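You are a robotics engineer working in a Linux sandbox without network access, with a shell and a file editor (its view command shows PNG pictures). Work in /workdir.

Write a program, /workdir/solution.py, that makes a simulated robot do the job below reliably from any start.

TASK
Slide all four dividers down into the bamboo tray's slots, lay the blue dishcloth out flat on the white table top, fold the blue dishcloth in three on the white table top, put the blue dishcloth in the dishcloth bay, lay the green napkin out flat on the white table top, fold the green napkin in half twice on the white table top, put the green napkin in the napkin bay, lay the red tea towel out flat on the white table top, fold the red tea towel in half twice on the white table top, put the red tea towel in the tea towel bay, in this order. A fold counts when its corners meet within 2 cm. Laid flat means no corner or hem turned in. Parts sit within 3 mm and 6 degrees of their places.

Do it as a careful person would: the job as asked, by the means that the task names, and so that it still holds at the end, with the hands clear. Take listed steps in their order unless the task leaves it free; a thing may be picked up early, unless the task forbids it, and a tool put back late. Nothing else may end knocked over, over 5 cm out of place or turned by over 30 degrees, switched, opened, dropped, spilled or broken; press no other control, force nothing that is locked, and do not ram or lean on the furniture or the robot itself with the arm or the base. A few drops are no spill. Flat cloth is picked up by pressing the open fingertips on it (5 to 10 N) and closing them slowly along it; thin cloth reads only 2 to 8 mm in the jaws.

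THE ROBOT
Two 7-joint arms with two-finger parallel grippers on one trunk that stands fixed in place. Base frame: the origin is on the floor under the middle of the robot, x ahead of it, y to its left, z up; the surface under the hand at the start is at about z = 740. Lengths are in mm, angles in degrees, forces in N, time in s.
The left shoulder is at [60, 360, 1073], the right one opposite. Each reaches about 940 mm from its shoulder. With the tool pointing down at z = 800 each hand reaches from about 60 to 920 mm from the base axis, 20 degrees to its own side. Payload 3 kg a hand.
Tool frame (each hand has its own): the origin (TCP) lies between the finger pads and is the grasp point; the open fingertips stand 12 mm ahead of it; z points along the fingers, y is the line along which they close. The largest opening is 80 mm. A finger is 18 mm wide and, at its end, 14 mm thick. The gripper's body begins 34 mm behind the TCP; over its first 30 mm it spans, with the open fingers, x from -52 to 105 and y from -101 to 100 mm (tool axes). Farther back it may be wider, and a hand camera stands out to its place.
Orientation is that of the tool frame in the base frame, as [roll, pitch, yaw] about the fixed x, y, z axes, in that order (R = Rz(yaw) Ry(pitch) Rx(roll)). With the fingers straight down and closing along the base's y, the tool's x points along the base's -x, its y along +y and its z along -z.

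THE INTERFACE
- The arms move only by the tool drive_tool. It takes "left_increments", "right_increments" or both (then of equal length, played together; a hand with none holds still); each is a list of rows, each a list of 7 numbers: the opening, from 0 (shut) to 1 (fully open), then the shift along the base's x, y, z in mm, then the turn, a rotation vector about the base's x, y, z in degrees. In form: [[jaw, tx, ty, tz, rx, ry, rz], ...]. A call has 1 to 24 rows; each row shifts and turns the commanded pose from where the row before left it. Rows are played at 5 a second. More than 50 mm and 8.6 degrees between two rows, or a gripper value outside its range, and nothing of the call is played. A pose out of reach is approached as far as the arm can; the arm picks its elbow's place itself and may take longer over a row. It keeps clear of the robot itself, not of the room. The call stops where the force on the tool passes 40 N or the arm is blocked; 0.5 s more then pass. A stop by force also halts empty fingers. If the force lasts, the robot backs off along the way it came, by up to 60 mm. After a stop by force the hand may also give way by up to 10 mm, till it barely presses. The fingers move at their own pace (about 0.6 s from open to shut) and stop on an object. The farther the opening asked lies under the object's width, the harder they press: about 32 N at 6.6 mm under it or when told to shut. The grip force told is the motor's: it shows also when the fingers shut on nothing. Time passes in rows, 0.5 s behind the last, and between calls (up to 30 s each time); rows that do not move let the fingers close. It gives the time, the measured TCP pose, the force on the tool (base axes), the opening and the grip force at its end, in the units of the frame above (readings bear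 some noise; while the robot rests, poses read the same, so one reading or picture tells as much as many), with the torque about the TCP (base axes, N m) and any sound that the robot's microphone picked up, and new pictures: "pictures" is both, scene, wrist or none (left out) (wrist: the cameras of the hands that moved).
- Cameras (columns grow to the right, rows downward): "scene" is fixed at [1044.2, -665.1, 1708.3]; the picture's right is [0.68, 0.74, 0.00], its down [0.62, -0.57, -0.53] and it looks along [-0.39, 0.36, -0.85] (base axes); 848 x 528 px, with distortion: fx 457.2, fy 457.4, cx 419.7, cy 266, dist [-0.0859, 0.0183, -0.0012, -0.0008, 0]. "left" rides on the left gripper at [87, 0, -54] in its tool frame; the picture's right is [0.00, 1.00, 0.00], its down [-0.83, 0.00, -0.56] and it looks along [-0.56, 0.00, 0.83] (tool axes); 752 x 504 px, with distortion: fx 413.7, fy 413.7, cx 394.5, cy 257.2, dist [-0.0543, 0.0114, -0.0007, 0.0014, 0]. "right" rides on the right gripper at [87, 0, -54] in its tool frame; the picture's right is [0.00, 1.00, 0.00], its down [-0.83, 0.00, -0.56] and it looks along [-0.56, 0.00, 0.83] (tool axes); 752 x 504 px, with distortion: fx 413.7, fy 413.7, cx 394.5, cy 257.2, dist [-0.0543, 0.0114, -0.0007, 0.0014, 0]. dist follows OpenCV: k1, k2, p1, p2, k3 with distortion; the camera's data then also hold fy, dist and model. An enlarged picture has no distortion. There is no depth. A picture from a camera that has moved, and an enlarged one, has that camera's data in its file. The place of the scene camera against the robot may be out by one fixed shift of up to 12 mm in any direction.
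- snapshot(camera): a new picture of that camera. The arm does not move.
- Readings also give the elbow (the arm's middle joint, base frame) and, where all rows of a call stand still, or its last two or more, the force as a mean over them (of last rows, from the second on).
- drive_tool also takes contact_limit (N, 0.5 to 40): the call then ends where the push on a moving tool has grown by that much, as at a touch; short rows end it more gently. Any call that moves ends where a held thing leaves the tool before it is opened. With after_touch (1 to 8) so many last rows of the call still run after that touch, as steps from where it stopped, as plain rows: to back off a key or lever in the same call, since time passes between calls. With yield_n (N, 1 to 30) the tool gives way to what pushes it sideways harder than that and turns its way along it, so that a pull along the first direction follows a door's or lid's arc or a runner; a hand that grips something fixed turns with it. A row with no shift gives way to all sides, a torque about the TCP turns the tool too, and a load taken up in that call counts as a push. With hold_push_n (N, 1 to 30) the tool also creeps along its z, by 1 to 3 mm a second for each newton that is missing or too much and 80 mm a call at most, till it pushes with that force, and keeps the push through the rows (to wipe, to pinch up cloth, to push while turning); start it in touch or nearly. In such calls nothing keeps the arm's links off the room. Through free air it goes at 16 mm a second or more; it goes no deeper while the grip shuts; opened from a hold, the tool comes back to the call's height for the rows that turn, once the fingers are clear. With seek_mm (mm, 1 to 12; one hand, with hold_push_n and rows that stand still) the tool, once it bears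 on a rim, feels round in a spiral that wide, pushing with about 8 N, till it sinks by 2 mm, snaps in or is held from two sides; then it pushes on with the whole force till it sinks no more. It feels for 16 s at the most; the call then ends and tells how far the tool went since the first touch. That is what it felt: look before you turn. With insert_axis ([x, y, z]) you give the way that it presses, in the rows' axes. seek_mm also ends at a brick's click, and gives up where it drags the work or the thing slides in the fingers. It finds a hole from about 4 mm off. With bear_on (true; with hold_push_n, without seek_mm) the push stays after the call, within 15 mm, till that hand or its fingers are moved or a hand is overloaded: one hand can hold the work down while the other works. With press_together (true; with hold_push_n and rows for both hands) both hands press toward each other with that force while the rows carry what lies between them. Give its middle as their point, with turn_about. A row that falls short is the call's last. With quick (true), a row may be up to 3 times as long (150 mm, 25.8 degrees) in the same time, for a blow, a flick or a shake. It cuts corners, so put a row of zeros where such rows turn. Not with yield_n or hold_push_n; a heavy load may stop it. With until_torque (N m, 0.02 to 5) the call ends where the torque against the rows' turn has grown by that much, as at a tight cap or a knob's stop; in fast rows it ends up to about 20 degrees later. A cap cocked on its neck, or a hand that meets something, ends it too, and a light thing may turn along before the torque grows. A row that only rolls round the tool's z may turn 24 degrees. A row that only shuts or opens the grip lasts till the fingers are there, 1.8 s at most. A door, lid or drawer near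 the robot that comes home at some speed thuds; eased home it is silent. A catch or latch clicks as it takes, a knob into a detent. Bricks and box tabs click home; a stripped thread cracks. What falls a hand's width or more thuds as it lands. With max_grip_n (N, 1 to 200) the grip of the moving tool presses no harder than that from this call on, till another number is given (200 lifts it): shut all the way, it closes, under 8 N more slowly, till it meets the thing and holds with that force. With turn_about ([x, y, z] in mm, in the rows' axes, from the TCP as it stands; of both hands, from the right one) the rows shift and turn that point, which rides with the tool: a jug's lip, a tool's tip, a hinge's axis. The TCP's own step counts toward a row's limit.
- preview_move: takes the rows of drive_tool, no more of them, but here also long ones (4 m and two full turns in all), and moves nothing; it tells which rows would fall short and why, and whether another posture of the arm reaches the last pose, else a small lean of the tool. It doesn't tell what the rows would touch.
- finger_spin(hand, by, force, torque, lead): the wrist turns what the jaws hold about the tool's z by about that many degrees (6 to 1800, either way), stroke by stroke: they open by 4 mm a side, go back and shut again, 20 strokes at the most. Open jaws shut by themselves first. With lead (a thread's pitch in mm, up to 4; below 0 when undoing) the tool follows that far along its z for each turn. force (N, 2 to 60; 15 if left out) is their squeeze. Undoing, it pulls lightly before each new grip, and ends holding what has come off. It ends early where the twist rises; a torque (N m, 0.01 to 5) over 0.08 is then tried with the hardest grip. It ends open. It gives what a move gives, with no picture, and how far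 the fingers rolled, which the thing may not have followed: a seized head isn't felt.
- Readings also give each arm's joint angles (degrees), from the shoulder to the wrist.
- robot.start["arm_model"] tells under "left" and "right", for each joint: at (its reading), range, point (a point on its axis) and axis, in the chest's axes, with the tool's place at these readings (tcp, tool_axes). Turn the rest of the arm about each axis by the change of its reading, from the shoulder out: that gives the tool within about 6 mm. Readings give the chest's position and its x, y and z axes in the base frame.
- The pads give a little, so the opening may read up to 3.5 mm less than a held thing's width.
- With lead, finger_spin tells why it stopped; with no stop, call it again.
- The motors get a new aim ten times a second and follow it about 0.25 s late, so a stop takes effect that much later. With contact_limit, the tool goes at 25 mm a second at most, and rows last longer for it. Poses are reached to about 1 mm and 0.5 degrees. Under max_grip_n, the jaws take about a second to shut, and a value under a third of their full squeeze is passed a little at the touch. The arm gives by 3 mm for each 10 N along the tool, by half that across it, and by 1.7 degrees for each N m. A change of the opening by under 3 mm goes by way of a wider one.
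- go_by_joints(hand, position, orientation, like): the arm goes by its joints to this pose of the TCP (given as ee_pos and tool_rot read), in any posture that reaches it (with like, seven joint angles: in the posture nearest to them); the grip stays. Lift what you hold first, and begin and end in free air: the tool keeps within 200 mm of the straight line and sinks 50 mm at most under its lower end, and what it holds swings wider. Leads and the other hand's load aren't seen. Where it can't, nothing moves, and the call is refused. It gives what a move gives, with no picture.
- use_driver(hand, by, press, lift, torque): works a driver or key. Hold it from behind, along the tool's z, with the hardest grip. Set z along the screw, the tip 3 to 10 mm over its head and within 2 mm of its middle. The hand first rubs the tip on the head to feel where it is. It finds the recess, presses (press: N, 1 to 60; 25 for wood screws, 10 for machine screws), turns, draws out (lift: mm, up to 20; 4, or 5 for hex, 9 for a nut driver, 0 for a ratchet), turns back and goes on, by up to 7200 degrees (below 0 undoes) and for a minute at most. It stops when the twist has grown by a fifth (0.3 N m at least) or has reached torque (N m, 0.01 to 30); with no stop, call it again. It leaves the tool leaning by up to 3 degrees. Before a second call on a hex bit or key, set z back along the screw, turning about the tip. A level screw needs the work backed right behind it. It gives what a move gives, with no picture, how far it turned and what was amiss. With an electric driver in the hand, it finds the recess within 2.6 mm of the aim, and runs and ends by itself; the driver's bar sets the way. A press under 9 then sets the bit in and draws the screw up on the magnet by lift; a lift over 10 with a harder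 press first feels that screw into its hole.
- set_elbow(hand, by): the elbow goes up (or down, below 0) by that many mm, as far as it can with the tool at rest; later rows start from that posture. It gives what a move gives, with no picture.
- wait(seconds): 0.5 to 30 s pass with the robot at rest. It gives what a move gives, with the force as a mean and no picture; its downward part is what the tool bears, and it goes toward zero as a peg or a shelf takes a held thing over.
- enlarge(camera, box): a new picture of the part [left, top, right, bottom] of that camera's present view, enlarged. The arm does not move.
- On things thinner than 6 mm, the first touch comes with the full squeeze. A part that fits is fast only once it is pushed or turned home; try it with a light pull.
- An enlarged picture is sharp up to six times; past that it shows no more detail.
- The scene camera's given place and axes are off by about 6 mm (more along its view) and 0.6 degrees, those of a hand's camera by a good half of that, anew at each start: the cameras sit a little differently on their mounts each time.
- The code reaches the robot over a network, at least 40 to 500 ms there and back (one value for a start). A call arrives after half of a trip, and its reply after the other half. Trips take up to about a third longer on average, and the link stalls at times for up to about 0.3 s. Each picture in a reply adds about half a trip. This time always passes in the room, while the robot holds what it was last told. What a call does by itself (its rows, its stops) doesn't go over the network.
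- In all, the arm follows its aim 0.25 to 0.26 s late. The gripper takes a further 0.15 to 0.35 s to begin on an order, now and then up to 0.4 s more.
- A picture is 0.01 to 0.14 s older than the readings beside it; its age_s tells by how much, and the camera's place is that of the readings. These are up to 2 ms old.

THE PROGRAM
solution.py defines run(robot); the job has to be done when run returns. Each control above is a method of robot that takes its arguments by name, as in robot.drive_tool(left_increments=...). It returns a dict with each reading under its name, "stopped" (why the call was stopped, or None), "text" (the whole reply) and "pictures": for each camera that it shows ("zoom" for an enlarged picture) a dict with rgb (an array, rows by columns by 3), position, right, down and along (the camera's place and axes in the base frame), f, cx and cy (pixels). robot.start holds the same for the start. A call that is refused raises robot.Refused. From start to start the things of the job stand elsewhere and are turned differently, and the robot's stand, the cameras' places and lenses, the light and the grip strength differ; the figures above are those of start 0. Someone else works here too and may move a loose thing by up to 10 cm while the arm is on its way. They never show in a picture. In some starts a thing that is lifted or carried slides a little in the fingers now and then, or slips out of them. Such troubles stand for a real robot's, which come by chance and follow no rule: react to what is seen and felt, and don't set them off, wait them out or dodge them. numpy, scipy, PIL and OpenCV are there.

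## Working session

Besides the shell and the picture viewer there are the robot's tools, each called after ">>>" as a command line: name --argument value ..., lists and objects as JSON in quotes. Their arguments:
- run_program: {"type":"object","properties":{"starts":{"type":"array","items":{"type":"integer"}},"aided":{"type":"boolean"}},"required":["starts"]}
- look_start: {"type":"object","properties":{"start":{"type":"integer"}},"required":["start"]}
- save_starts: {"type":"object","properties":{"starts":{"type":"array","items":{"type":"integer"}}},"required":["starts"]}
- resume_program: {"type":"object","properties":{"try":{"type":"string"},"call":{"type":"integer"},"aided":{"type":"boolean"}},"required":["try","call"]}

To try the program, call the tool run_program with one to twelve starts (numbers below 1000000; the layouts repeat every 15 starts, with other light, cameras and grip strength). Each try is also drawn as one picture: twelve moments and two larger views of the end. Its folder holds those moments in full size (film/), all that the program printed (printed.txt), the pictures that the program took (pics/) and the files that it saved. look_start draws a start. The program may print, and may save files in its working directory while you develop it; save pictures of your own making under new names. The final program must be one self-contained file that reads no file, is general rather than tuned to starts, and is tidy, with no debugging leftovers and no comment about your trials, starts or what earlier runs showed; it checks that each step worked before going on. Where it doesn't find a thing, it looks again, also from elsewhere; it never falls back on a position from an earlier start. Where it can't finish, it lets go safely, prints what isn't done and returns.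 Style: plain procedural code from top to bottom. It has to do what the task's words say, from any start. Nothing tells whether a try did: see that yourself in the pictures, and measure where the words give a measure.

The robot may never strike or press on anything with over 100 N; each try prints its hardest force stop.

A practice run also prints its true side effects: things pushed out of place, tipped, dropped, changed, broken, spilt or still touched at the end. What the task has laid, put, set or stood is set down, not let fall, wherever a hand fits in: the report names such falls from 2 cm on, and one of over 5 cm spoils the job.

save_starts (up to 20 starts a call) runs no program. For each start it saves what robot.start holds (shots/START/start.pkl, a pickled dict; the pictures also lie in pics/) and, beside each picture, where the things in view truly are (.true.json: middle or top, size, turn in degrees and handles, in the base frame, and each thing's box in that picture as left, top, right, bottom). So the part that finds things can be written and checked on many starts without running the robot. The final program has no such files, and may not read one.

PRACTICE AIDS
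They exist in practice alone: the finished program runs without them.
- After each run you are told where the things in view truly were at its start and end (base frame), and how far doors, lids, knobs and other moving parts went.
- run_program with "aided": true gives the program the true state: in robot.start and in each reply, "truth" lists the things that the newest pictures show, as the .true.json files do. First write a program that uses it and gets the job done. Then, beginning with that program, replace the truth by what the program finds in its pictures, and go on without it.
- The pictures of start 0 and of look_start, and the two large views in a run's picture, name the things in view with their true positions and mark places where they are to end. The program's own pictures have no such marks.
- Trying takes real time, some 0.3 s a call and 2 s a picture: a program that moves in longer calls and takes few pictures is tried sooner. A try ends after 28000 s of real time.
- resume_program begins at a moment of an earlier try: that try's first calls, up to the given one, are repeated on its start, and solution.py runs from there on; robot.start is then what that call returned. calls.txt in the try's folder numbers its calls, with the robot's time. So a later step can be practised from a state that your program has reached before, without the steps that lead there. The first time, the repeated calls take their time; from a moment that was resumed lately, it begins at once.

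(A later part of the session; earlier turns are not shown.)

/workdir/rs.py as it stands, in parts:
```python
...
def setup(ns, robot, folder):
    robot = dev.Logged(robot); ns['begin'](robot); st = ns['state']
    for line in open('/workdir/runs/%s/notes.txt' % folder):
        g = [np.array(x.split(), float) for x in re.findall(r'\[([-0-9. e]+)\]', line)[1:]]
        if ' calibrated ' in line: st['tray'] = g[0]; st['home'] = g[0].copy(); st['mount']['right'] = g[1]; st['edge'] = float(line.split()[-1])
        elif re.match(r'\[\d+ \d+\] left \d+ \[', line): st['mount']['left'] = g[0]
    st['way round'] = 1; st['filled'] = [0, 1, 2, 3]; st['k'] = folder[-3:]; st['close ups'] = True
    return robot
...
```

View /workdir/tmp/m.png

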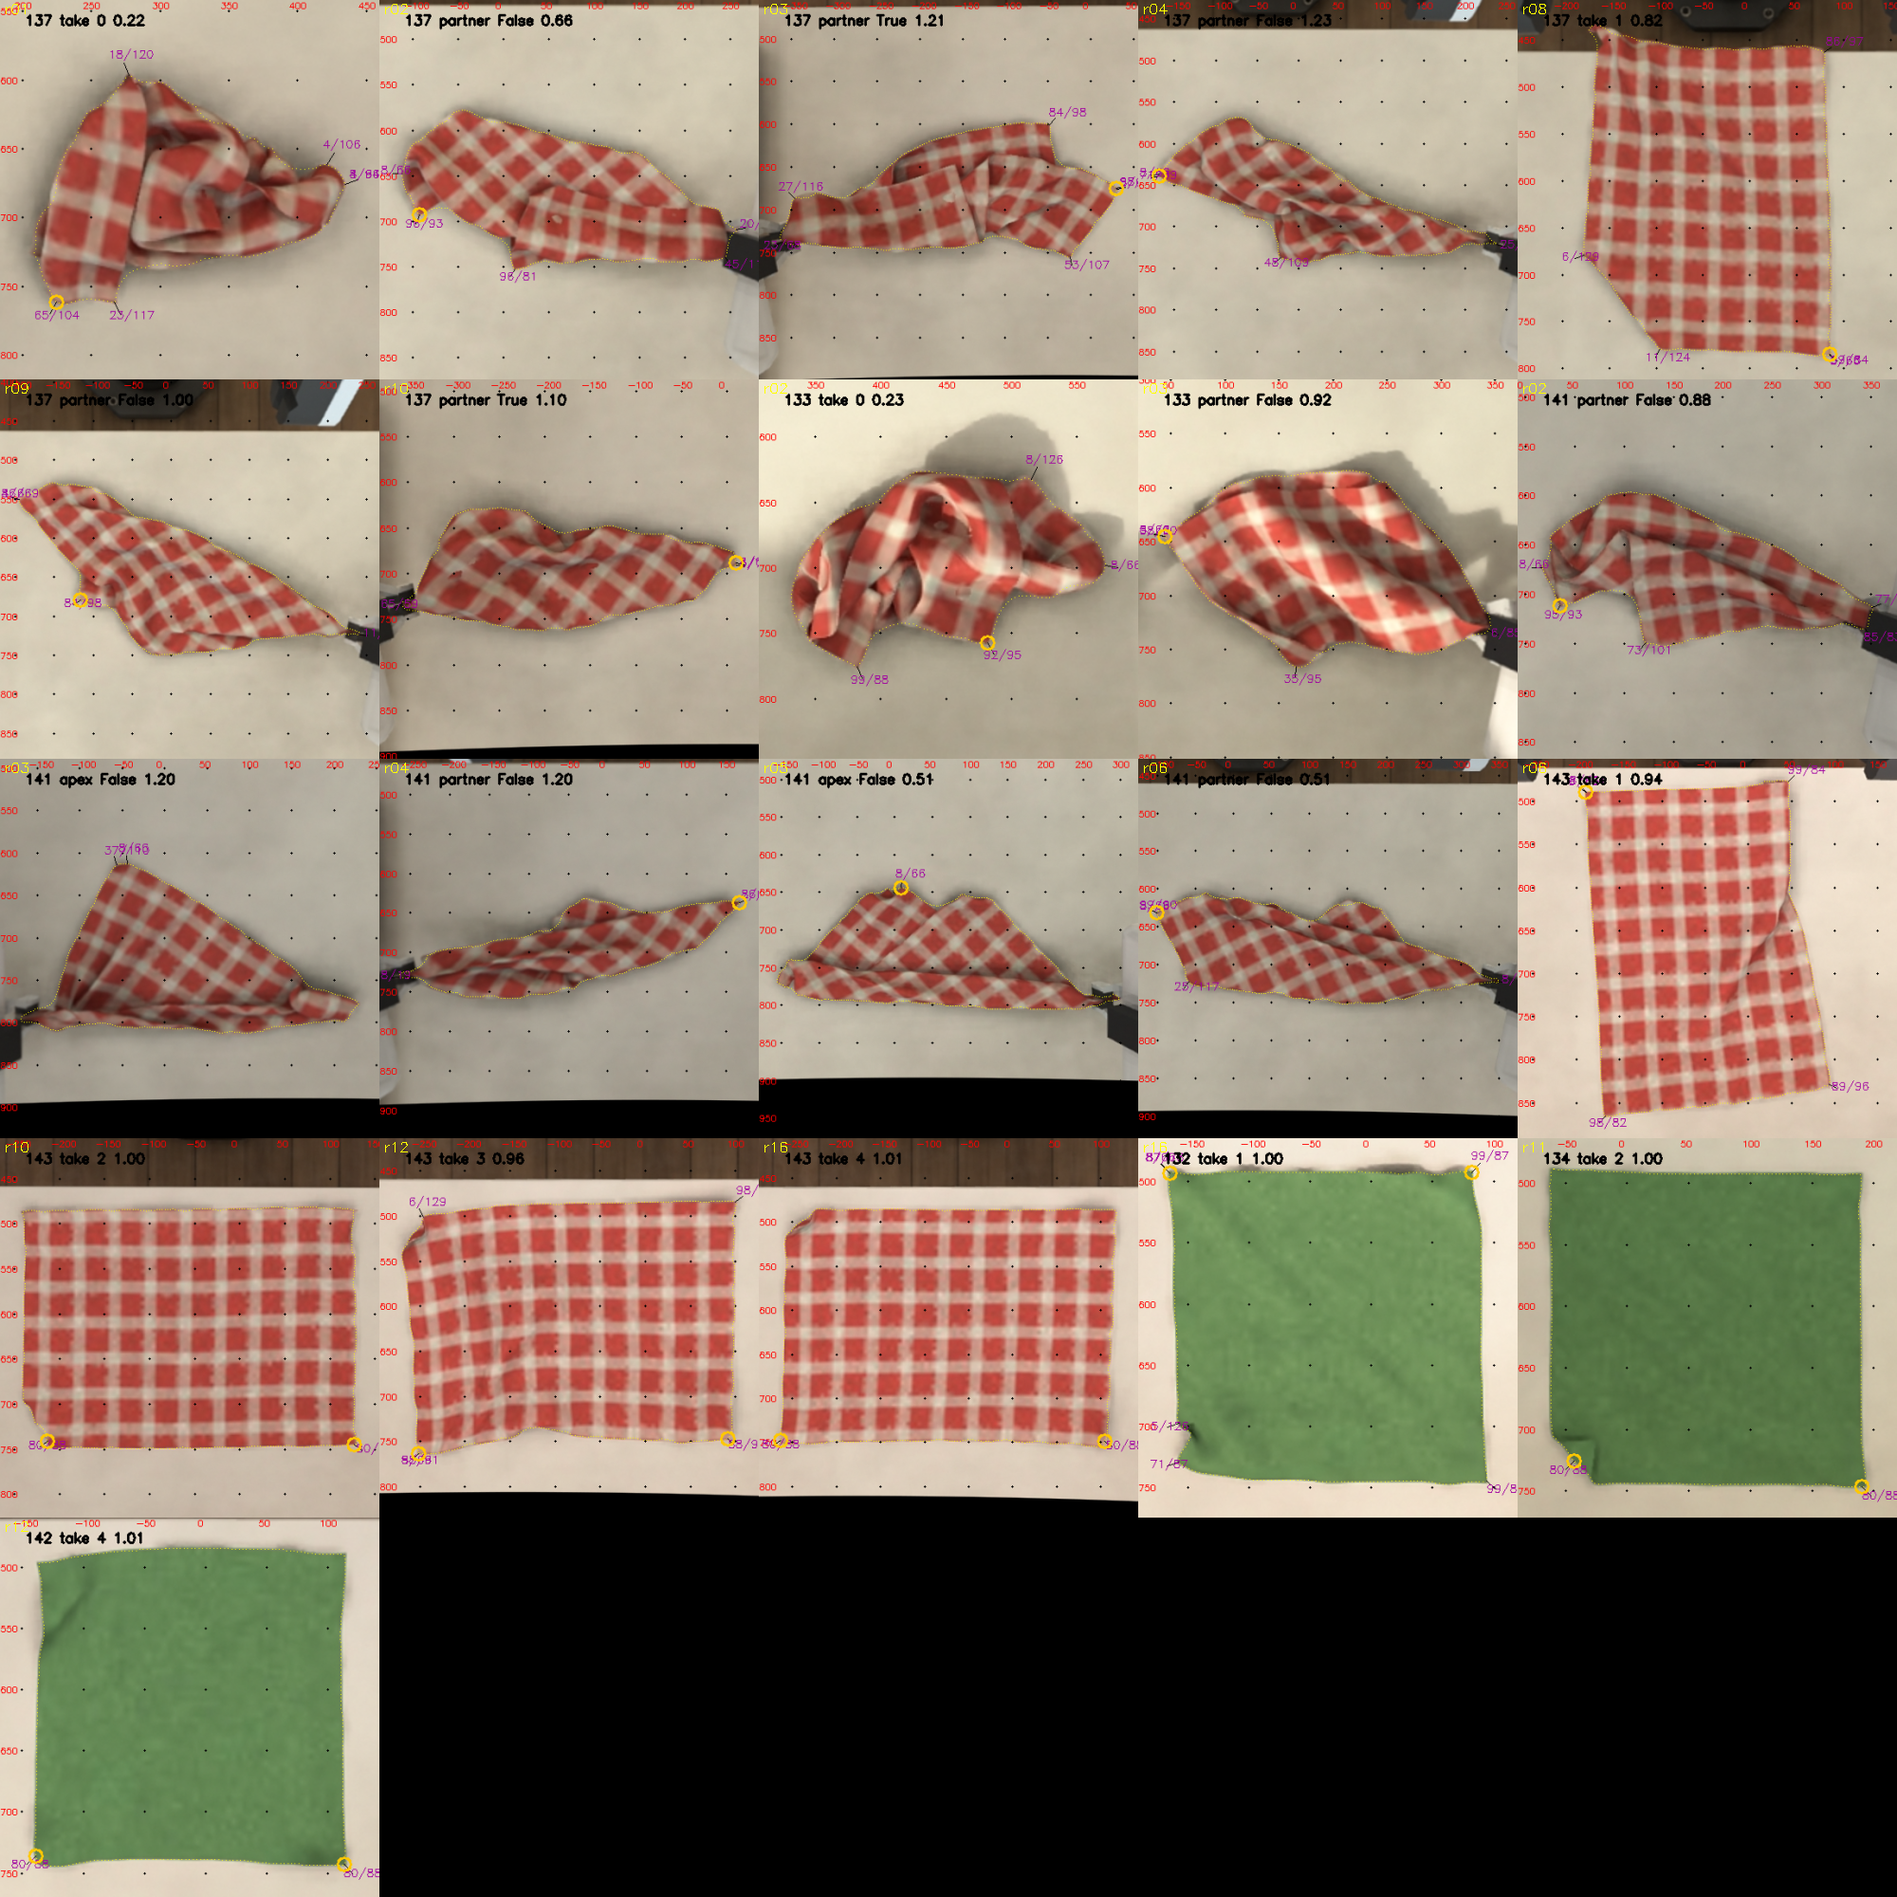

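```bash
cd /workdir && grep -E "across|folded once >|flat > " runs/034_start*/notes.txt | sed -E 's/runs.034_start//; s/notes.txt//; s/\[\[.*//' | cut -c1-170; cat rs.py; cat build.py; cat fake4.py | head -70
```

```text
132/:[152 343] across [1.3, 1.2] [0.7 0.6 0. ] [1.3 0.5 0. ] 
132/:[159 357] shot 6 flat > folded once area 29622 at [664.  -32.3] [109.  256.7 129.8 246.8] [ 8.8 11.6]
132/:[165 368] across [2.1, 3.4] [ 3.8 -2.2  0. ] [-0.1  1.2  0. ] 
132/:[173 388] shot 7 folded once > crumpled area 18554 at [684.4 -48.4] [133.  134.6 140.4 151.4] [19.9 21.4]
132/:[298 692] across [1.9, 1.8] [-3.  -2.1  0. ] [0.6 1.  0. ] 
132/:[304 706] shot 19 flat > folded once area 29807 at [663.4 -29.1] [256.1 131.4 242.6 111.3] [7.9 9.2]
132/:[311 724] across [2.3, 2.2] [ 6. -5.  0.] [0.8 1.4 0. ] 
132/:[319 741] shot 20 folded once > crumpled area 17226 at [682.3 -41.3] [135.3 118.6 136.3 146.3] [17.9 22.4]
134/:[254 680] across [2.1, 1.8] [-0.  -0.4  0. ] [0.9 2.3 0. ] 
134/:[261 698] shot 16 flat > folded once area 32216 at [666.4  65.3] [125.5 257.4 126.5 253.7] [2.8 1.9]
134/:[267 712] across [2.8, 8.1] [ 4.6 -4.   0. ] [-2.1  2.3  0. ] 
134/:[277 734] shot 17 folded once > crumpled area 12130 at [672.4  41.4] [111.  126.2  84.2 150.9] [26.6 38.5]
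136/:[273 702] across [2.0, 2.3] [-0.9 -2.   0. ] [ 0.8 -0.3  0. ] 
136/:[280 717] shot 8 flat > folded once area 32168 at [669.6 -32.8] [126.7 254.8 125.6 255.3] [2.2 2.4]
136/:[286 735] across [3.1, 2.6] [ 0.4 -2.2  0. ] [-1.6  1.4  0. ] 
136/:[294 756] shot 9 folded once > crumpled area 18338 at [676.2 -55.9] [119.6 123.5 158.  158.5] [22.3 32.6]
138/:[138 345] across [2.1, 2.1] [1.6 1.5 0. ] [0.1 2.5 0. ] 
138/:[145 361] shot 6 flat > folded once area 31968 at [664.1  64.9] [127.8 258.4 122.7 251.6] [5.7 7.6]
138/:[151 376] across [10.5, 8.6] [ 5.1 -2.9  0. ] [2. 3. 0.] 
138/:[159 396] shot 7 folded once > crumpled area 16690 at [672.6  51.5] [140.7 119.3 126.1 139.2] [12.8 15.4]
139/:[200 468] across [2.1, 2.4] [ 7.4 -1.3  0. ] [2.2 1.5 0. ] 
139/:[207 482] shot 8 flat > folded once area 50288 at [665.6  70.6] [377.3 132.1 377.4 134.3] [4.3 4. ]
139/:[213 494] across [3.9, 10.3] [ 4.6 -3.6  0. ] [1.5 1.8 0. ] 
139/:[221 513] shot 9 folded once > crumpled area 27913 at [649.2  62.1] [219.3 127.2 192.6 158.4] [27.8 32.2]
142/:[291 697] across [2.0, 1.4] [-0.4 -1.2  0. ] [2.4 2.3 0. ] 
142/:[298 710] shot 17 flat > folded once area 31129 at [668.5  16.4] [121.3 259.1 124.7 248.6] [4.9 5. ]
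142/:[304 723] across [1.8, 10.9] [ 6.1 -3.8  0. ] [-4.9 -3.1  0. ] 
142/:[312 743] shot 18 folded once > crumpled area 24017 at [668.8  21.9] [143.1 216.3 105.9 206.7] [25.5 41. ]
"""Shared set-up of resumed experiments."""
import sys, re, traceback, numpy as np, cv2, dev
def setup(ns, robot, folder):
    robot = dev.Logged(robot); ns['begin'](robot); st = ns['state']
    for line in open('/workdir/runs/%s/notes.txt' % folder):
        g = [np.array(x.split(), float) for x in re.findall(r'\[([-0-9. e]+)\]', line)[1:]]
        if ' calibrated ' in line: st['tray'] = g[0]; st['home'] = g[0].copy(); st['mount']['right'] = g[1]; st['edge'] = float(line.split()[-1])
        elif re.match(r'\[\d+ \d+\] left \d+ \[', line): st['mount']['left'] = g[0]
    st['way round'] = 1; st['filled'] = [0, 1, 2, 3]; st['k'] = folder[-3:]; st['close ups'] = True
    return robot
def wrists(ns, tag):
    st = ns['state']; st['w'] = st.get('w', 0) + 1
    r = ns['go'](ns['both'](*[ns['way'](h) for h in ns['HANDS']]), pictures='wrist')
    ims = [r['pictures'][h]['rgb'][100:, 100:650, ::-1].copy() for h in ns['HANDS']]
    for im, h in zip(ims, ns['HANDS']): cv2.putText(im, '%s %s %.1f' % (tag, h[0], ns['opening'](h)), (5, 40), 0, 0.7, (0, 0, 255), 2)
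    cv2.imwrite('w%02d.png' % st['w'], np.hstack(ims))
"""Builds the self-contained program from src/, without the development lines."""
import glob, re, sys, ast
text = ''.join(open(f).read() for f in sorted(glob.glob('/workdir/src/*.py')))
text = ''.join(l for l in text.splitlines(True) if not re.match(r'\s*(note|shot|watch|flaw)\(', l))
tree = ast.parse(text)
names = [n.name for n in tree.body if isinstance(n, ast.FunctionDef)] + [t.id for n in tree.body if isinstance(n, ast.Assign) for t in ast.walk(n.targets[0]) if isinstance(t, ast.Name)]
print('unused:', [n for n in names if len(re.findall(r'\b%s\b' % n, text)) < 2], 'twice:', {n for n in names if names.count(n) > 1}, 'lines', text.count('\n'))
open(sys.argv[1] if len(sys.argv) > 1 else '/workdir/final.py', 'w').write(text)
"""Kinematic dry run of the cloth stage on scripted outlines: catches crashes, rows out of reach and hands too close."""
import sys, os, glob, fake, numpy as np, dev, cv2
from scipy.spatial.transform import Rotation
os.makedirs('/workdir/tmp/dry', exist_ok=True); os.chdir('/workdir/tmp/dry')
ns = {}; dev.load_src(ns); dev.hooks(ns, False); st = ns['state']; h_ = ns['heading']
name = list(ns['CLOTHS'])[int(sys.argv[1])]; ty = float(sys.argv[2]); portrait = len(sys.argv) > 3
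f = fake.Fake('/workdir/runs/027_start90', 0, lambda s, h: 3.0); d = f.drive_tool
taut = []
def drive(**kw):
    if kw.get('contact_limit') == 2.5:
        want = taut.pop(0); now = f.r['left_ee_pos'][1] - f.r['right_ee_pos'][1]; e = (want + 8 - now) / 2
        kw['left_increments'] = [[0, 0, e / 4, 0, 0, 0, 0]] * 4; kw['right_increments'] = [[0, 0, -e / 4, 0, 0, 0, 0]] * 4
    for h in ('left', 'right'):
        p = np.array(f.r[h + '_ee_pos']); R = Rotation.from_euler('xyz', f.r[h + '_tool_rot'], degrees=True); worst = (0,); lean = (0,); low = (999,)
        for row in kw.get(h + '_increments', []):
            p = p + row[1:4]; R = Rotation.from_rotvec(row[4:], degrees=True) * R; M = R.as_matrix()
            m = ns['reach_margin'](h, p, M); l = round(np.degrees(np.arccos(np.clip(-M[2, 2], -1, 1))))
            if m < worst[0]: worst = (m, p.round(), l)
            if l > lean[0] and row[0] == 0: lean = (l, p.round())
            z = min((p + M @ c)[2] for c in [(x, y, -34) for x in (-32, 32) for y in (-100, 100)] + [(105, y, -34) for y in (-30, 30)])
            if z < low[0]: low = (round(z), p.round(), l)
        if worst[0] < -2: print('   OUT OF REACH', h, worst, sys._getframe(2).f_code.co_name)
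        if lean[0] > 30: print('   lean', h, lean, sys._getframe(2).f_code.co_name)
        if low[0] < 755: print('   LOW BODY', h, low, sys._getframe(2).f_code.co_name)
    kw.pop('pictures', None); r = d(**kw); r['left_force'] = r['right_force'] = [0, 0, 7.]
    if kw.get('contact_limit') == 2.5: r['stopped'] = 'taut'
    return r
f.drive_tool = drive; f.wait = lambda **kw: f.r
ns['begin'](f); st.update(edge=460, tray=np.array([752, ty, 740, 0, 0, 0.]), filled=[0, 1, 2, 3]); st['way round'] = 1; st['home'] = st['tray'].copy()
y0 = ns['work_place'](0)[1]
def poly(q):
    q = [np.array([*p[:2], 742.]) for p in q]; n = len(q)
    if np.cross(q[1] - q[0], q[2] - q[1])[2] < 0: q = q[::-1]
    o = np.vstack([np.linspace(q[i], q[(i + 1) % n], int(np.linalg.norm(q[i] - q[(i + 1) % n])), endpoint=False) for i in range(n)])
    return ns['ndimage'].gaussian_filter1d(o, 1.5, axis=0, mode='wrap'), np.zeros(len(o), bool)
def rect(c, a, la, lb):
    return poly([np.array([*c, 742.]) + sa * la / 2 * h_(a) + sb * lb / 2 * h_(a + 90) for sa, sb in ((-1, -1), (1, -1), (1, 1), (-1, 1))])
a, b = ns['CLOTHS'][name]['sides']; D = np.hypot(a, b); A, B = (b, a) if portrait else (a, b)
def holder(): return [h for h in ns['HANDS'] if ns['has_cloth'](h)][0]
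def kite():
    h = holder(); p = ns['position'](h); t = -102 * ns['SIDE'][h]
    return poly([p, p + (D - 20) * h_(t), p + (a - 15) * h_(t + 35 * ns['SIDE'][h])])
def apex():
    h = holder(); p = ns['position'](h); t = -90 * ns['SIDE'][h]
    return poly([p, p + (D - 40) * h_(t), p + (b - 20) * h_(t - np.degrees(np.arctan2(a, b)) * ns['SIDE'][h])])
taut += [D - 40, B - 35]
line = min(ns['bay_place'](name)[0], 735)
script = [lambda: rect((700, y0 + 300), 20, 110, 130), kite, apex, lambda: rect((455 + (A - 50) / 2, y0), 0, A - 50, B),
          lambda: rect(((533 if name[0] == 'b' else 473 if portrait else 492) + A / 2, y0), 1, A, B)]
if name[0] == 'b': script += [lambda: rect((575, y0), 0, 85, 250)] * 2 + [lambda: rect(ns['bay_place'](name)[:2], 0, 85, 250)]
else: script += [lambda: rect((665, y0 + 20), 45, b, a / 2)] + [lambda: rect((720 - b / 4, y0), 0, b / 2, a / 2)] * 2 + [lambda: rect(ns['bay_place'](name)[:2], 90, b / 2, a / 2)]
it = iter(script); ns['outline_of'] = lambda *a: next(it)(); ns['view_of'] = lambda h: None; ns['locate_tray'] = lambda: 1
ns["holds"] = lambda *a: True; ns["share_on_table"] = lambda *a: 1.0
print(ns['put_away'](name), f.r['right_ee_pos'], st['tray'])
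```

```bash
cd /workdir && cat > tmp/ins_shift.py <<'EOF'
import re,glob,sys,numpy as np
rows=[]
for f in sorted(glob.glob('runs/034_start*/notes.txt')):
    L=[l for l in open(f)]; last=None; pend=None
    for l in L:
        m=re.match(r'\[(\d+) (\d+)\] tray \[(.*)\]',l)
        if m:
            t=np.array(m[3].split(),float)
            if pend: print(f[14:17], pend[1], 'dTray', (t-pend[0]).round(1)); pend=None
            last=t
        m=re.match(r'\[(\d+) (\d+)\] insert (.*)',l)
        if m: pend=(last,m[3][:110])
EOF
python3 tmp/ins_shift.py; grep -n "def tray_shape" -A22 src/c_wood.py; grep -n "^TRAY\|^DIVIDER\|^BAYS\|^SLOT" src/c_wood.py
```

```text
132 0 -1.2 [-1.5 -4.  -0.2] [-0.2 -2.7  0.6 -2.3] [5.4 0.6 3.9 2.3] -0.05 11.5 dTray [-0.3  0.9  0. ]
132 1 -1.2 [-3.6 -9.3 -0.1] [-0.7 -2.1 -0.7  0. ] [4.4 0.3 1.6 0.5] -0.03 11.5 dTray [-1.1  1.5  0. ]
132 2 -1.2 [-4.6 -9.7 -0.3] [ 0.  -2.8  1.4 -2.7] [5.5 1.1 2.3 0.4] 0.04 11.4 dTray [-0.9  2.5  0.2]
132 3 1.0 [ -4.2 -10.   -0.3] [-0.6 -2.  -0.3  1.1] [6.9 0.5 1.  1. ] 0.04 11.3 dTray [-0.5  1.1  0. ]
133 0 1.0 [-2.9 -5.3 -0.1] [-1.8 -0.3  3.  -2.7] [5.2 0.7 3.8 1.7] 0.03 11.8 dTray [1.6 1.5 0.1]
133 1 1.0 [-5.8 -7.9 25.9] [-0.4 -2.4  2.5 -2.1] [ 1.4  0.2  0.5 -2.1] -0.03 11.6 dTray [-0.4  8.4 -0.8]
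133 1 -3.2 [-4.1 -9.3 -0.3] [ 0.1 -2.8 -0.6 -0.3] [4.  0.1 2.9 0.7] 0.07 11.3 dTray [ 0.9  1.3 -0.1]
133 2 1.0 [-1.9 -3.  20.9] [-0.6  4.   3.4 -2.9] [ 4.2 -1.1  2.9 -2.6] 0.24 11.9 dTray [-1.9  1.  -0.1]
133 2 -1.2 [-3.3 -8.7 -0.2] [-0.3 -2.8  0.9 -0.8] [ 5.8 -0.4  3.5 -0.9] 0.0 11.9 dTray [ 0.5  1.4 -0.1]
133 3 -1.2 [-6.7 -9.7 23.8] [ 0.8 -0.1  2.2 -2.8] [ 1.   1.1  1.2 -2.9] -0.04 11.4 dTray [2.3 3.7 1.3]
134 0 -1.2 [-2.3 -4.9 22.8] [-0.6  0.  -0.1 -2.7] [4.7 0.8 5.1 2.8] 0.04 11.8 dTray [-5.7  2.1 -0.4]
134 0 1.0 [-1.8 -5.  -0.1] [-1.1  0.3  2.8 -3. ] [5.7 0.8 3.6 0.8] 0.18 11.6 dTray [-0.3  0.2  0. ]
134 1 -1.2 [-3.6 -9.9 -0.1] [-0.9 -0.9  0.7 -0.7] [ 4.5  0.5  2.3 -1.1] -0.22 11.5 dTray [-0.3  1.4  0.1]
134 2 -1.2 [ -4.1 -10.4   0.1] [-0.7 -3.  -0.3 -0.8] [ 4.6 -0.3  2.  -0.9] -0.12 11.9 dTray [-0.7  0.8  0.1]
134 3 -1.2 [-2.8 -7.7  0. ] [ 0.5  0.  -1.8  0.4] [ 6.7 -0.2  2.8  0.7] 0.0 11.5 dTray [ 0.1  1.5 -0.2]
135 0 -1.2 [-1.5 -3.7  0.4] [-1.1 -0.6  5.9 -3.3] [5.8 0.2 3.4 3. ] 0.12 11.5 dTray [-2.2 -1.1 -0.1]
135 1 -1.2 [ -4.1 -10.4   0.1] [ 1.  -2.8 -1.8 -1.1] [4.9 0.9 1.3 0.9] -0.04 11.2 dTray [-1.3  1.9  0.2]
135 2 -1.2 [-4.7 -9.5  0.1] [-0.3 -2.5 -0.3 -0.1] [ 6.1 -0.2  2.7 -1. ] -0.03 11.4 dTray [-2.6  0.9  0. ]
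135 3 -1.2 [ -4.7 -10.9   0.3] [-0.4 -0.8 -0.2 -0.3] [ 5.8  0.9  1.5 -0.1] -0.04 11.3 dTray [-4.2  1.1 -0.2]
136 0 1.0 [-5.3 -9.6 20.8] [-0.4 -0.4 -0.1 -1.9] [ 1.  -0.4 -0.5 -0.4] -0.12 11.6 dTray [-1.2  4.  -1.1]
136 0 -3.2 [-3.9 -7.6 20.8] [ 0.5 -0.1 -0.3 -1.5] [ 1.8  1.3  0.5 -2. ] 0.06 11.4 dTray [-0.8  7.  -1.2]
136 0 -1.2 [-4.2 -5.9 20.1] [-1.   2.4 -0.7  0.4] [ 4.   3.1  3.8 -0.2] -0.05 11.9 dTray [-1.3 -0.3  0.2]
136 0 1.0 [-2.5 -4.9 20. ] [-0.8  0.5  2.  -1. ] [4.4 1.4 0.7 0.4] -0.03 11.6 dTray [-1.7 -0.5 -0.1]
136 0 -3.2 [ -5.2 -10.3   0. ] [ 0.1 -0.8 -0.7 -0.2] [ 4.  -0.1 -0.3 -0.8] 0.16 12.1 dTray [-1.4  2.3  0.2]
136 1 -1.2 [-4.1 -9.4  0. ] [-1.2 -0.5  1.6 -1.1] [5.4 1.4 1.9 0.5] 0.11 11.7 dTray [ 0.9  0.3 -0.1]
136 2 -1.2 [-2.8 -6.3 20.6] [-0.6 -3.2  1.4 -1.7] [ 2.1  0.   3.4 -1.6] -0.09 12.1 dTray [0.7 8.4 0.8]
136 2 1.0 [-5.9 -9.  21.1] [-1.  -3.4 -1.1 -0.7] [-0.7  0.5  0.6 -1.1] 0.04 11.9 dTray [0.3 7.4 1. ]
137 0 -1.2 [-2.1 -4.7  0. ] [-0.1 -0.3  0.3 -0.3] [ 5.5 -0.5  2.8  2.9] -0.14 12.0 dTray [-0.2  0.3  0. ]
137 1 -1.2 [-1.8 -3.  20.7] [ 0.1 -0.2 -0.9  0.7] [2.8 0.  3.8 0.7] 0.27 11.5 dTray [-1.9 -0.3 -0.3]
137 1 -3.2 [-3.6 -8.3 -0.2] [-0.9 -2.   0.1 -0.3] [4.6 0.1 1.9 2.5] -0.11 12.0 dTray [1.2 0.5 0.1]
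137 2 -1.2 [-3.  -3.8 19.8] [ 1.2 -0.1  0.6  2.2] [ 1.9 -0.6  2.   3.7] 0.28 11.9 dTray [0.3 1.2 0.1]
137 2 1.0 [-1.7 -3.  20.6] [0.6 0.6 1.9 0.8] [3.8 0.4 4.1 1.1] 0.03 11.7 dTray [-0.9 -0.2 -0.2]
137 2 -3.2 [-1.9 -5.6 -0.2] [-0.5 -2.  -0.1  0.3] [ 5.   0.8  3.3 -1.4] 0.04 11.4 dTray [-0.5  1.2  0.2]
137 3 -1.2 [-4.3 -8.9  0. ] [-0.2 -2.7  0.3  0.4] [ 5.6  0.7  2.5 -1.3] 0.03 11.6 dTray [ 0.2  2.3 -0.1]
138 0 -1.2 [-3.  -8.9  0.1] [-0.5 -0.5  1.8 -2.2] [4.1 1.2 3.1 0.3] 0.19 11.7 dTray [-1.4 -0.2  0.1]
138 1 -1.2 [-2.5 -5.6 -0.1] [-1.3 -0.9  2.2 -1.8] [3.7 1.1 3.6 3. ] -0.2 11.7 dTray [-2.4  1.5 -0.1]
138 2 -1.2 [-3.  -9.4  0.1] [-0.8 -3.9 -0.2 -1.2] [4.2 0.2 1.4 0.8] -0.09 11.7 dTray [-2.2  2.   0.2]
138 3 -1.2 [ -4.2 -11.7   0.2] [-0.6 -0.8 -0.9 -0.8] [ 5.7  0.4  1.6 -0.6] -0.01 11.6 dTray [-1.9  1.   0. ]
139 0 -1.2 [ -4.3 -10.6  -0.2] [-0.1 -0.1 -0.7  0.3] [ 4.4  0.3  1.4 -0.9] 0.19 11.6 dTray [0.  0.8 0.2]
139 1 -1.2 [-1.8 -4.2 23.9] [ 1.3 -1.6  2.6 -2.3] [7.  0.  2.3 2.4] 0.1 11.4 dTray [-6.6  2.6 -0.2]
139 1 1.0 [-2.6 -5.2 -0.2] [-1.3 -0.7  3.5  2.4] [ 3.9  0.8  1.8 -0.9] 0.03 11.5 dTray [ 0.1 -1.1  0.1]
139 2 -1.2 [-3.3 -4.6 20.9] [-1.1 -0.9  3.7 -3.8] [ 0.8  0.8  3.  -4.3] 0.03 11.8 dTray [0.4 9.3 1.1]
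139 2 1.0 [-2.8 -7.5  0. ] [-0.1 -3.   1.2 -1.9] [ 5.3 -0.1  1.6  1.9] -0.13 11.6 dTray [-1.8  2.5  0.2]
139 3 -1.2 [-1.8 -7.2  0.2] [-0.6  1.   0.1 -0.4] [5.8 0.5 2.7 1.8] -0.01 11.7 dTray [0.2 0.4 0. ]
140 0 -1.2 [-4.1 -9.4 -0.2] [-0.3  0.3 -1.4 -0.2] [ 4.   0.9 -0.2  1.6] 0.07 12.2 dTray [-1.1  0.8 -0.1]
140 1 -1.2 [ -3.9 -10.6  -0.2] [-1.3 -0.8  0.3 -1.3] [ 2.8 -1.1  2.2 -0.2] -0.02 11.7 dTray [-1.6 -1.5  0.1]
140 2 -1.2 [ -4.6 -11.1  -0.2] [-0.3 -3.8  0.3 -0.5] [ 3.9  0.2  2.9 -0.6] 0.02 11.7 dTray [-2.   2.2 -0.1]
141 0 -3.2 [-5.  -9.6  0.1] [ 0.1  0.1 -0.7 -0.2] [5.  0.  2.7 1. ] 0.05 11.5 dTray [-1.8  0.1  0.1]
141 1 1.0 [-2.2 -5.5 -0.2] [-0.6  0.2  3.4 -0.9] [5.1 0.3 2.6 2.1] 0.12 11.6 dTray [-2.3  0.5 -0.1]
141 2 -1.2 [ -5.1 -11.4   0. ] [-1.2 -2.2  2.4 -0.4] [ 4.3 -0.1  1.  -1.2] -0.03 11.3 dTray [-3.8 -0.3  0. ]
141 3 -1.2 [-3.5 -4.7 21.4] [ 0.1 -0.2  2.5 -3.8] [ 0.6  0.3  1.5 -3.6] 0.05 11.8 dTray [1.7 4.5 1.5]
142 0 -1.2 [-2.  -3.9  0. ] [-0.9  0.6  1.7 -3. ] [5.4 0.7 2.9 1.4] -0.32 11.7 dTray [-2.  -0.5  0.1]
142 1 -1.2 [-2.4 -3.7 20.8] [ 1.1 -1.5  2.1 -3.8] [ 1.   0.8  2.  -3. ] 0.16 11.8 dTray [-1.5  8.5 -1. ]
142 1 1.0 [-3.  -3.9 20.4] [ 0.1  0.2  0.9 -2.9] [ 1.1  0.1  1.7 -3.7] -0.14 11.6 dTray [-0.5  8.6 -0.7]
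142 1 -3.2 [-4.  -9.2  0. ] [-0.1  1.3  0.3 -2.9] [ 4.2 -0.7  0.8 -0.8] 0.12 11.7 dTray [-1.2  1.9  0. ]
142 2 -1.2 [-1.9 -4.8 -0.3] [-3.7 -0.5  3.7 -1.5] [5.5 1.  3.3 0.1] -0.01 11.6 dTray [-2.   1.1  0. ]
142 3 -1.2 [-2.7 -9.4  0.1] [-0.1  0.1 -0.5  0.4] [6.9 0.5 4.1 0.4] 0.0 11.6 dTray [-1.   1.5 -0.3]
143 0 -1.2 [-2.7 -5.5  0. ] [0.1 0.4 0.8 2.5] [5.1 1.3 4.3 1.4] 0.2 11.5 dTray [ 2.3 -3.  -0.4]
143 1 -1.2 [-3.  -4.4 21.2] [ 0.7 -0.5  0.6 -1.9] [ 1.4  0.4  1.8 -4.2] -0.14 12.1 dTray [-2.8  7.5 -0.1]
143 1 -3.2 [ -4.1 -10.5  -0.1] [-0.3 -1.2  0.4  0.5] [4.8 0.1 1.7 1.6] -0.02 11.5 dTray [-0.6 -0.5  0. ]
143 2 -1.2 [-3.  -9.7  0. ] [-0.3 -2.4  0.2  1. ] [4.6 0.1 2.7 0.2] 0.05 12.0 dTray [-1.7  0.1 -0.1]
143 3 -1.2 [-3.1 -9.7  0. ] [-1.  -2.   0.1  0.5] [4.7 0.5 2.  0. ] -0.02 11.9 dTray [-1.2  1.8  0. ]
42:def tray_shape():
43-    """The tray with the dividers that sit in it."""
44-    return TRAY + [((slot_offset(n) - 6, slot_offset(n) + 6, -149.5, 149.5, 5, 46), is_walnut) for n in state["filled"]]
45-
46-
47-def outline_points(shape, k, eye):
48-    """Points on the edges of box k that are outlines from the eye: (places, edge directions, the box's middle there)."""
49-    limits = np.reshape(shape[k][0], (3, 2)).astype(float)
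50-    found = []
51-    for a in range(3):
52-        b, c = (a + 1) % 3, (a + 2) % 3
53-        length = limits[a, 1] - limits[a, 0]
54-        for i, j in ((0, 0), (0, 1), (1, 0), (1, 1)):
55-            facing = [(eye[m] - limits[m, n]) * (2 * n - 1) > 0 for m, n in ((b, i), (c, j))]
56-            if facing[0] != facing[1] and length > 10:
57-                for t in np.linspace(limits[a, 0] + 3.5, limits[a, 1] - 3.5, int(max(5, length / 10))):
58-                    p, middle = np.zeros(3), limits.mean(1)
59-                    p[[a, b, c]], middle[a] = (t, limits[b, i], limits[c, j]), t
60-                    found.append((p, np.eye(3)[a], middle))
61-    found = np.array(found)
62-    for box, _ in shape[:k] + shape[k + 1:]:
63-        with np.errstate(divide="ignore", invalid="ignore"):
64-            hits = (np.reshape(box, (3, 2)).T[:, None] + [[[-1.5]], [[1.5]]] - eye) / (found[:, 0] - eye)
7:TRAY_LENGTH, TRAY_WIDTH, TRAY_FLOOR, TRAY_RIM = 504.0, 316.0, 5.0, 46.0
8:TRAY = [((-252, 252, -158, 158, 0, 5), is_bamboo), ((-252, 252, -158, -150, 0, 46), is_bamboo),
10:SLOTS = (-240.5, -113.5, 59.5, 240.0)
11:BAYS = {"blue dishcloth": (-177.0, 115.0), "green napkin": (-27.0, 161.0), "red tea towel": (150.0, 168.0)}
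12:DIVIDER_LENGTH, DIVIDER_THICKNESS, DIVIDER_HEIGHT = 299.0, 12.0, 41.0
14:DIVIDER_SHAPES = [[((-149.5, 149.5, -6, 6, -20.5, 20.5), lambda logs, hue=hue: is_walnut(logs, hue))] for hue in (44, 49, 55)]
15:DIVIDER = DIVIDER_SHAPES[-1]
```

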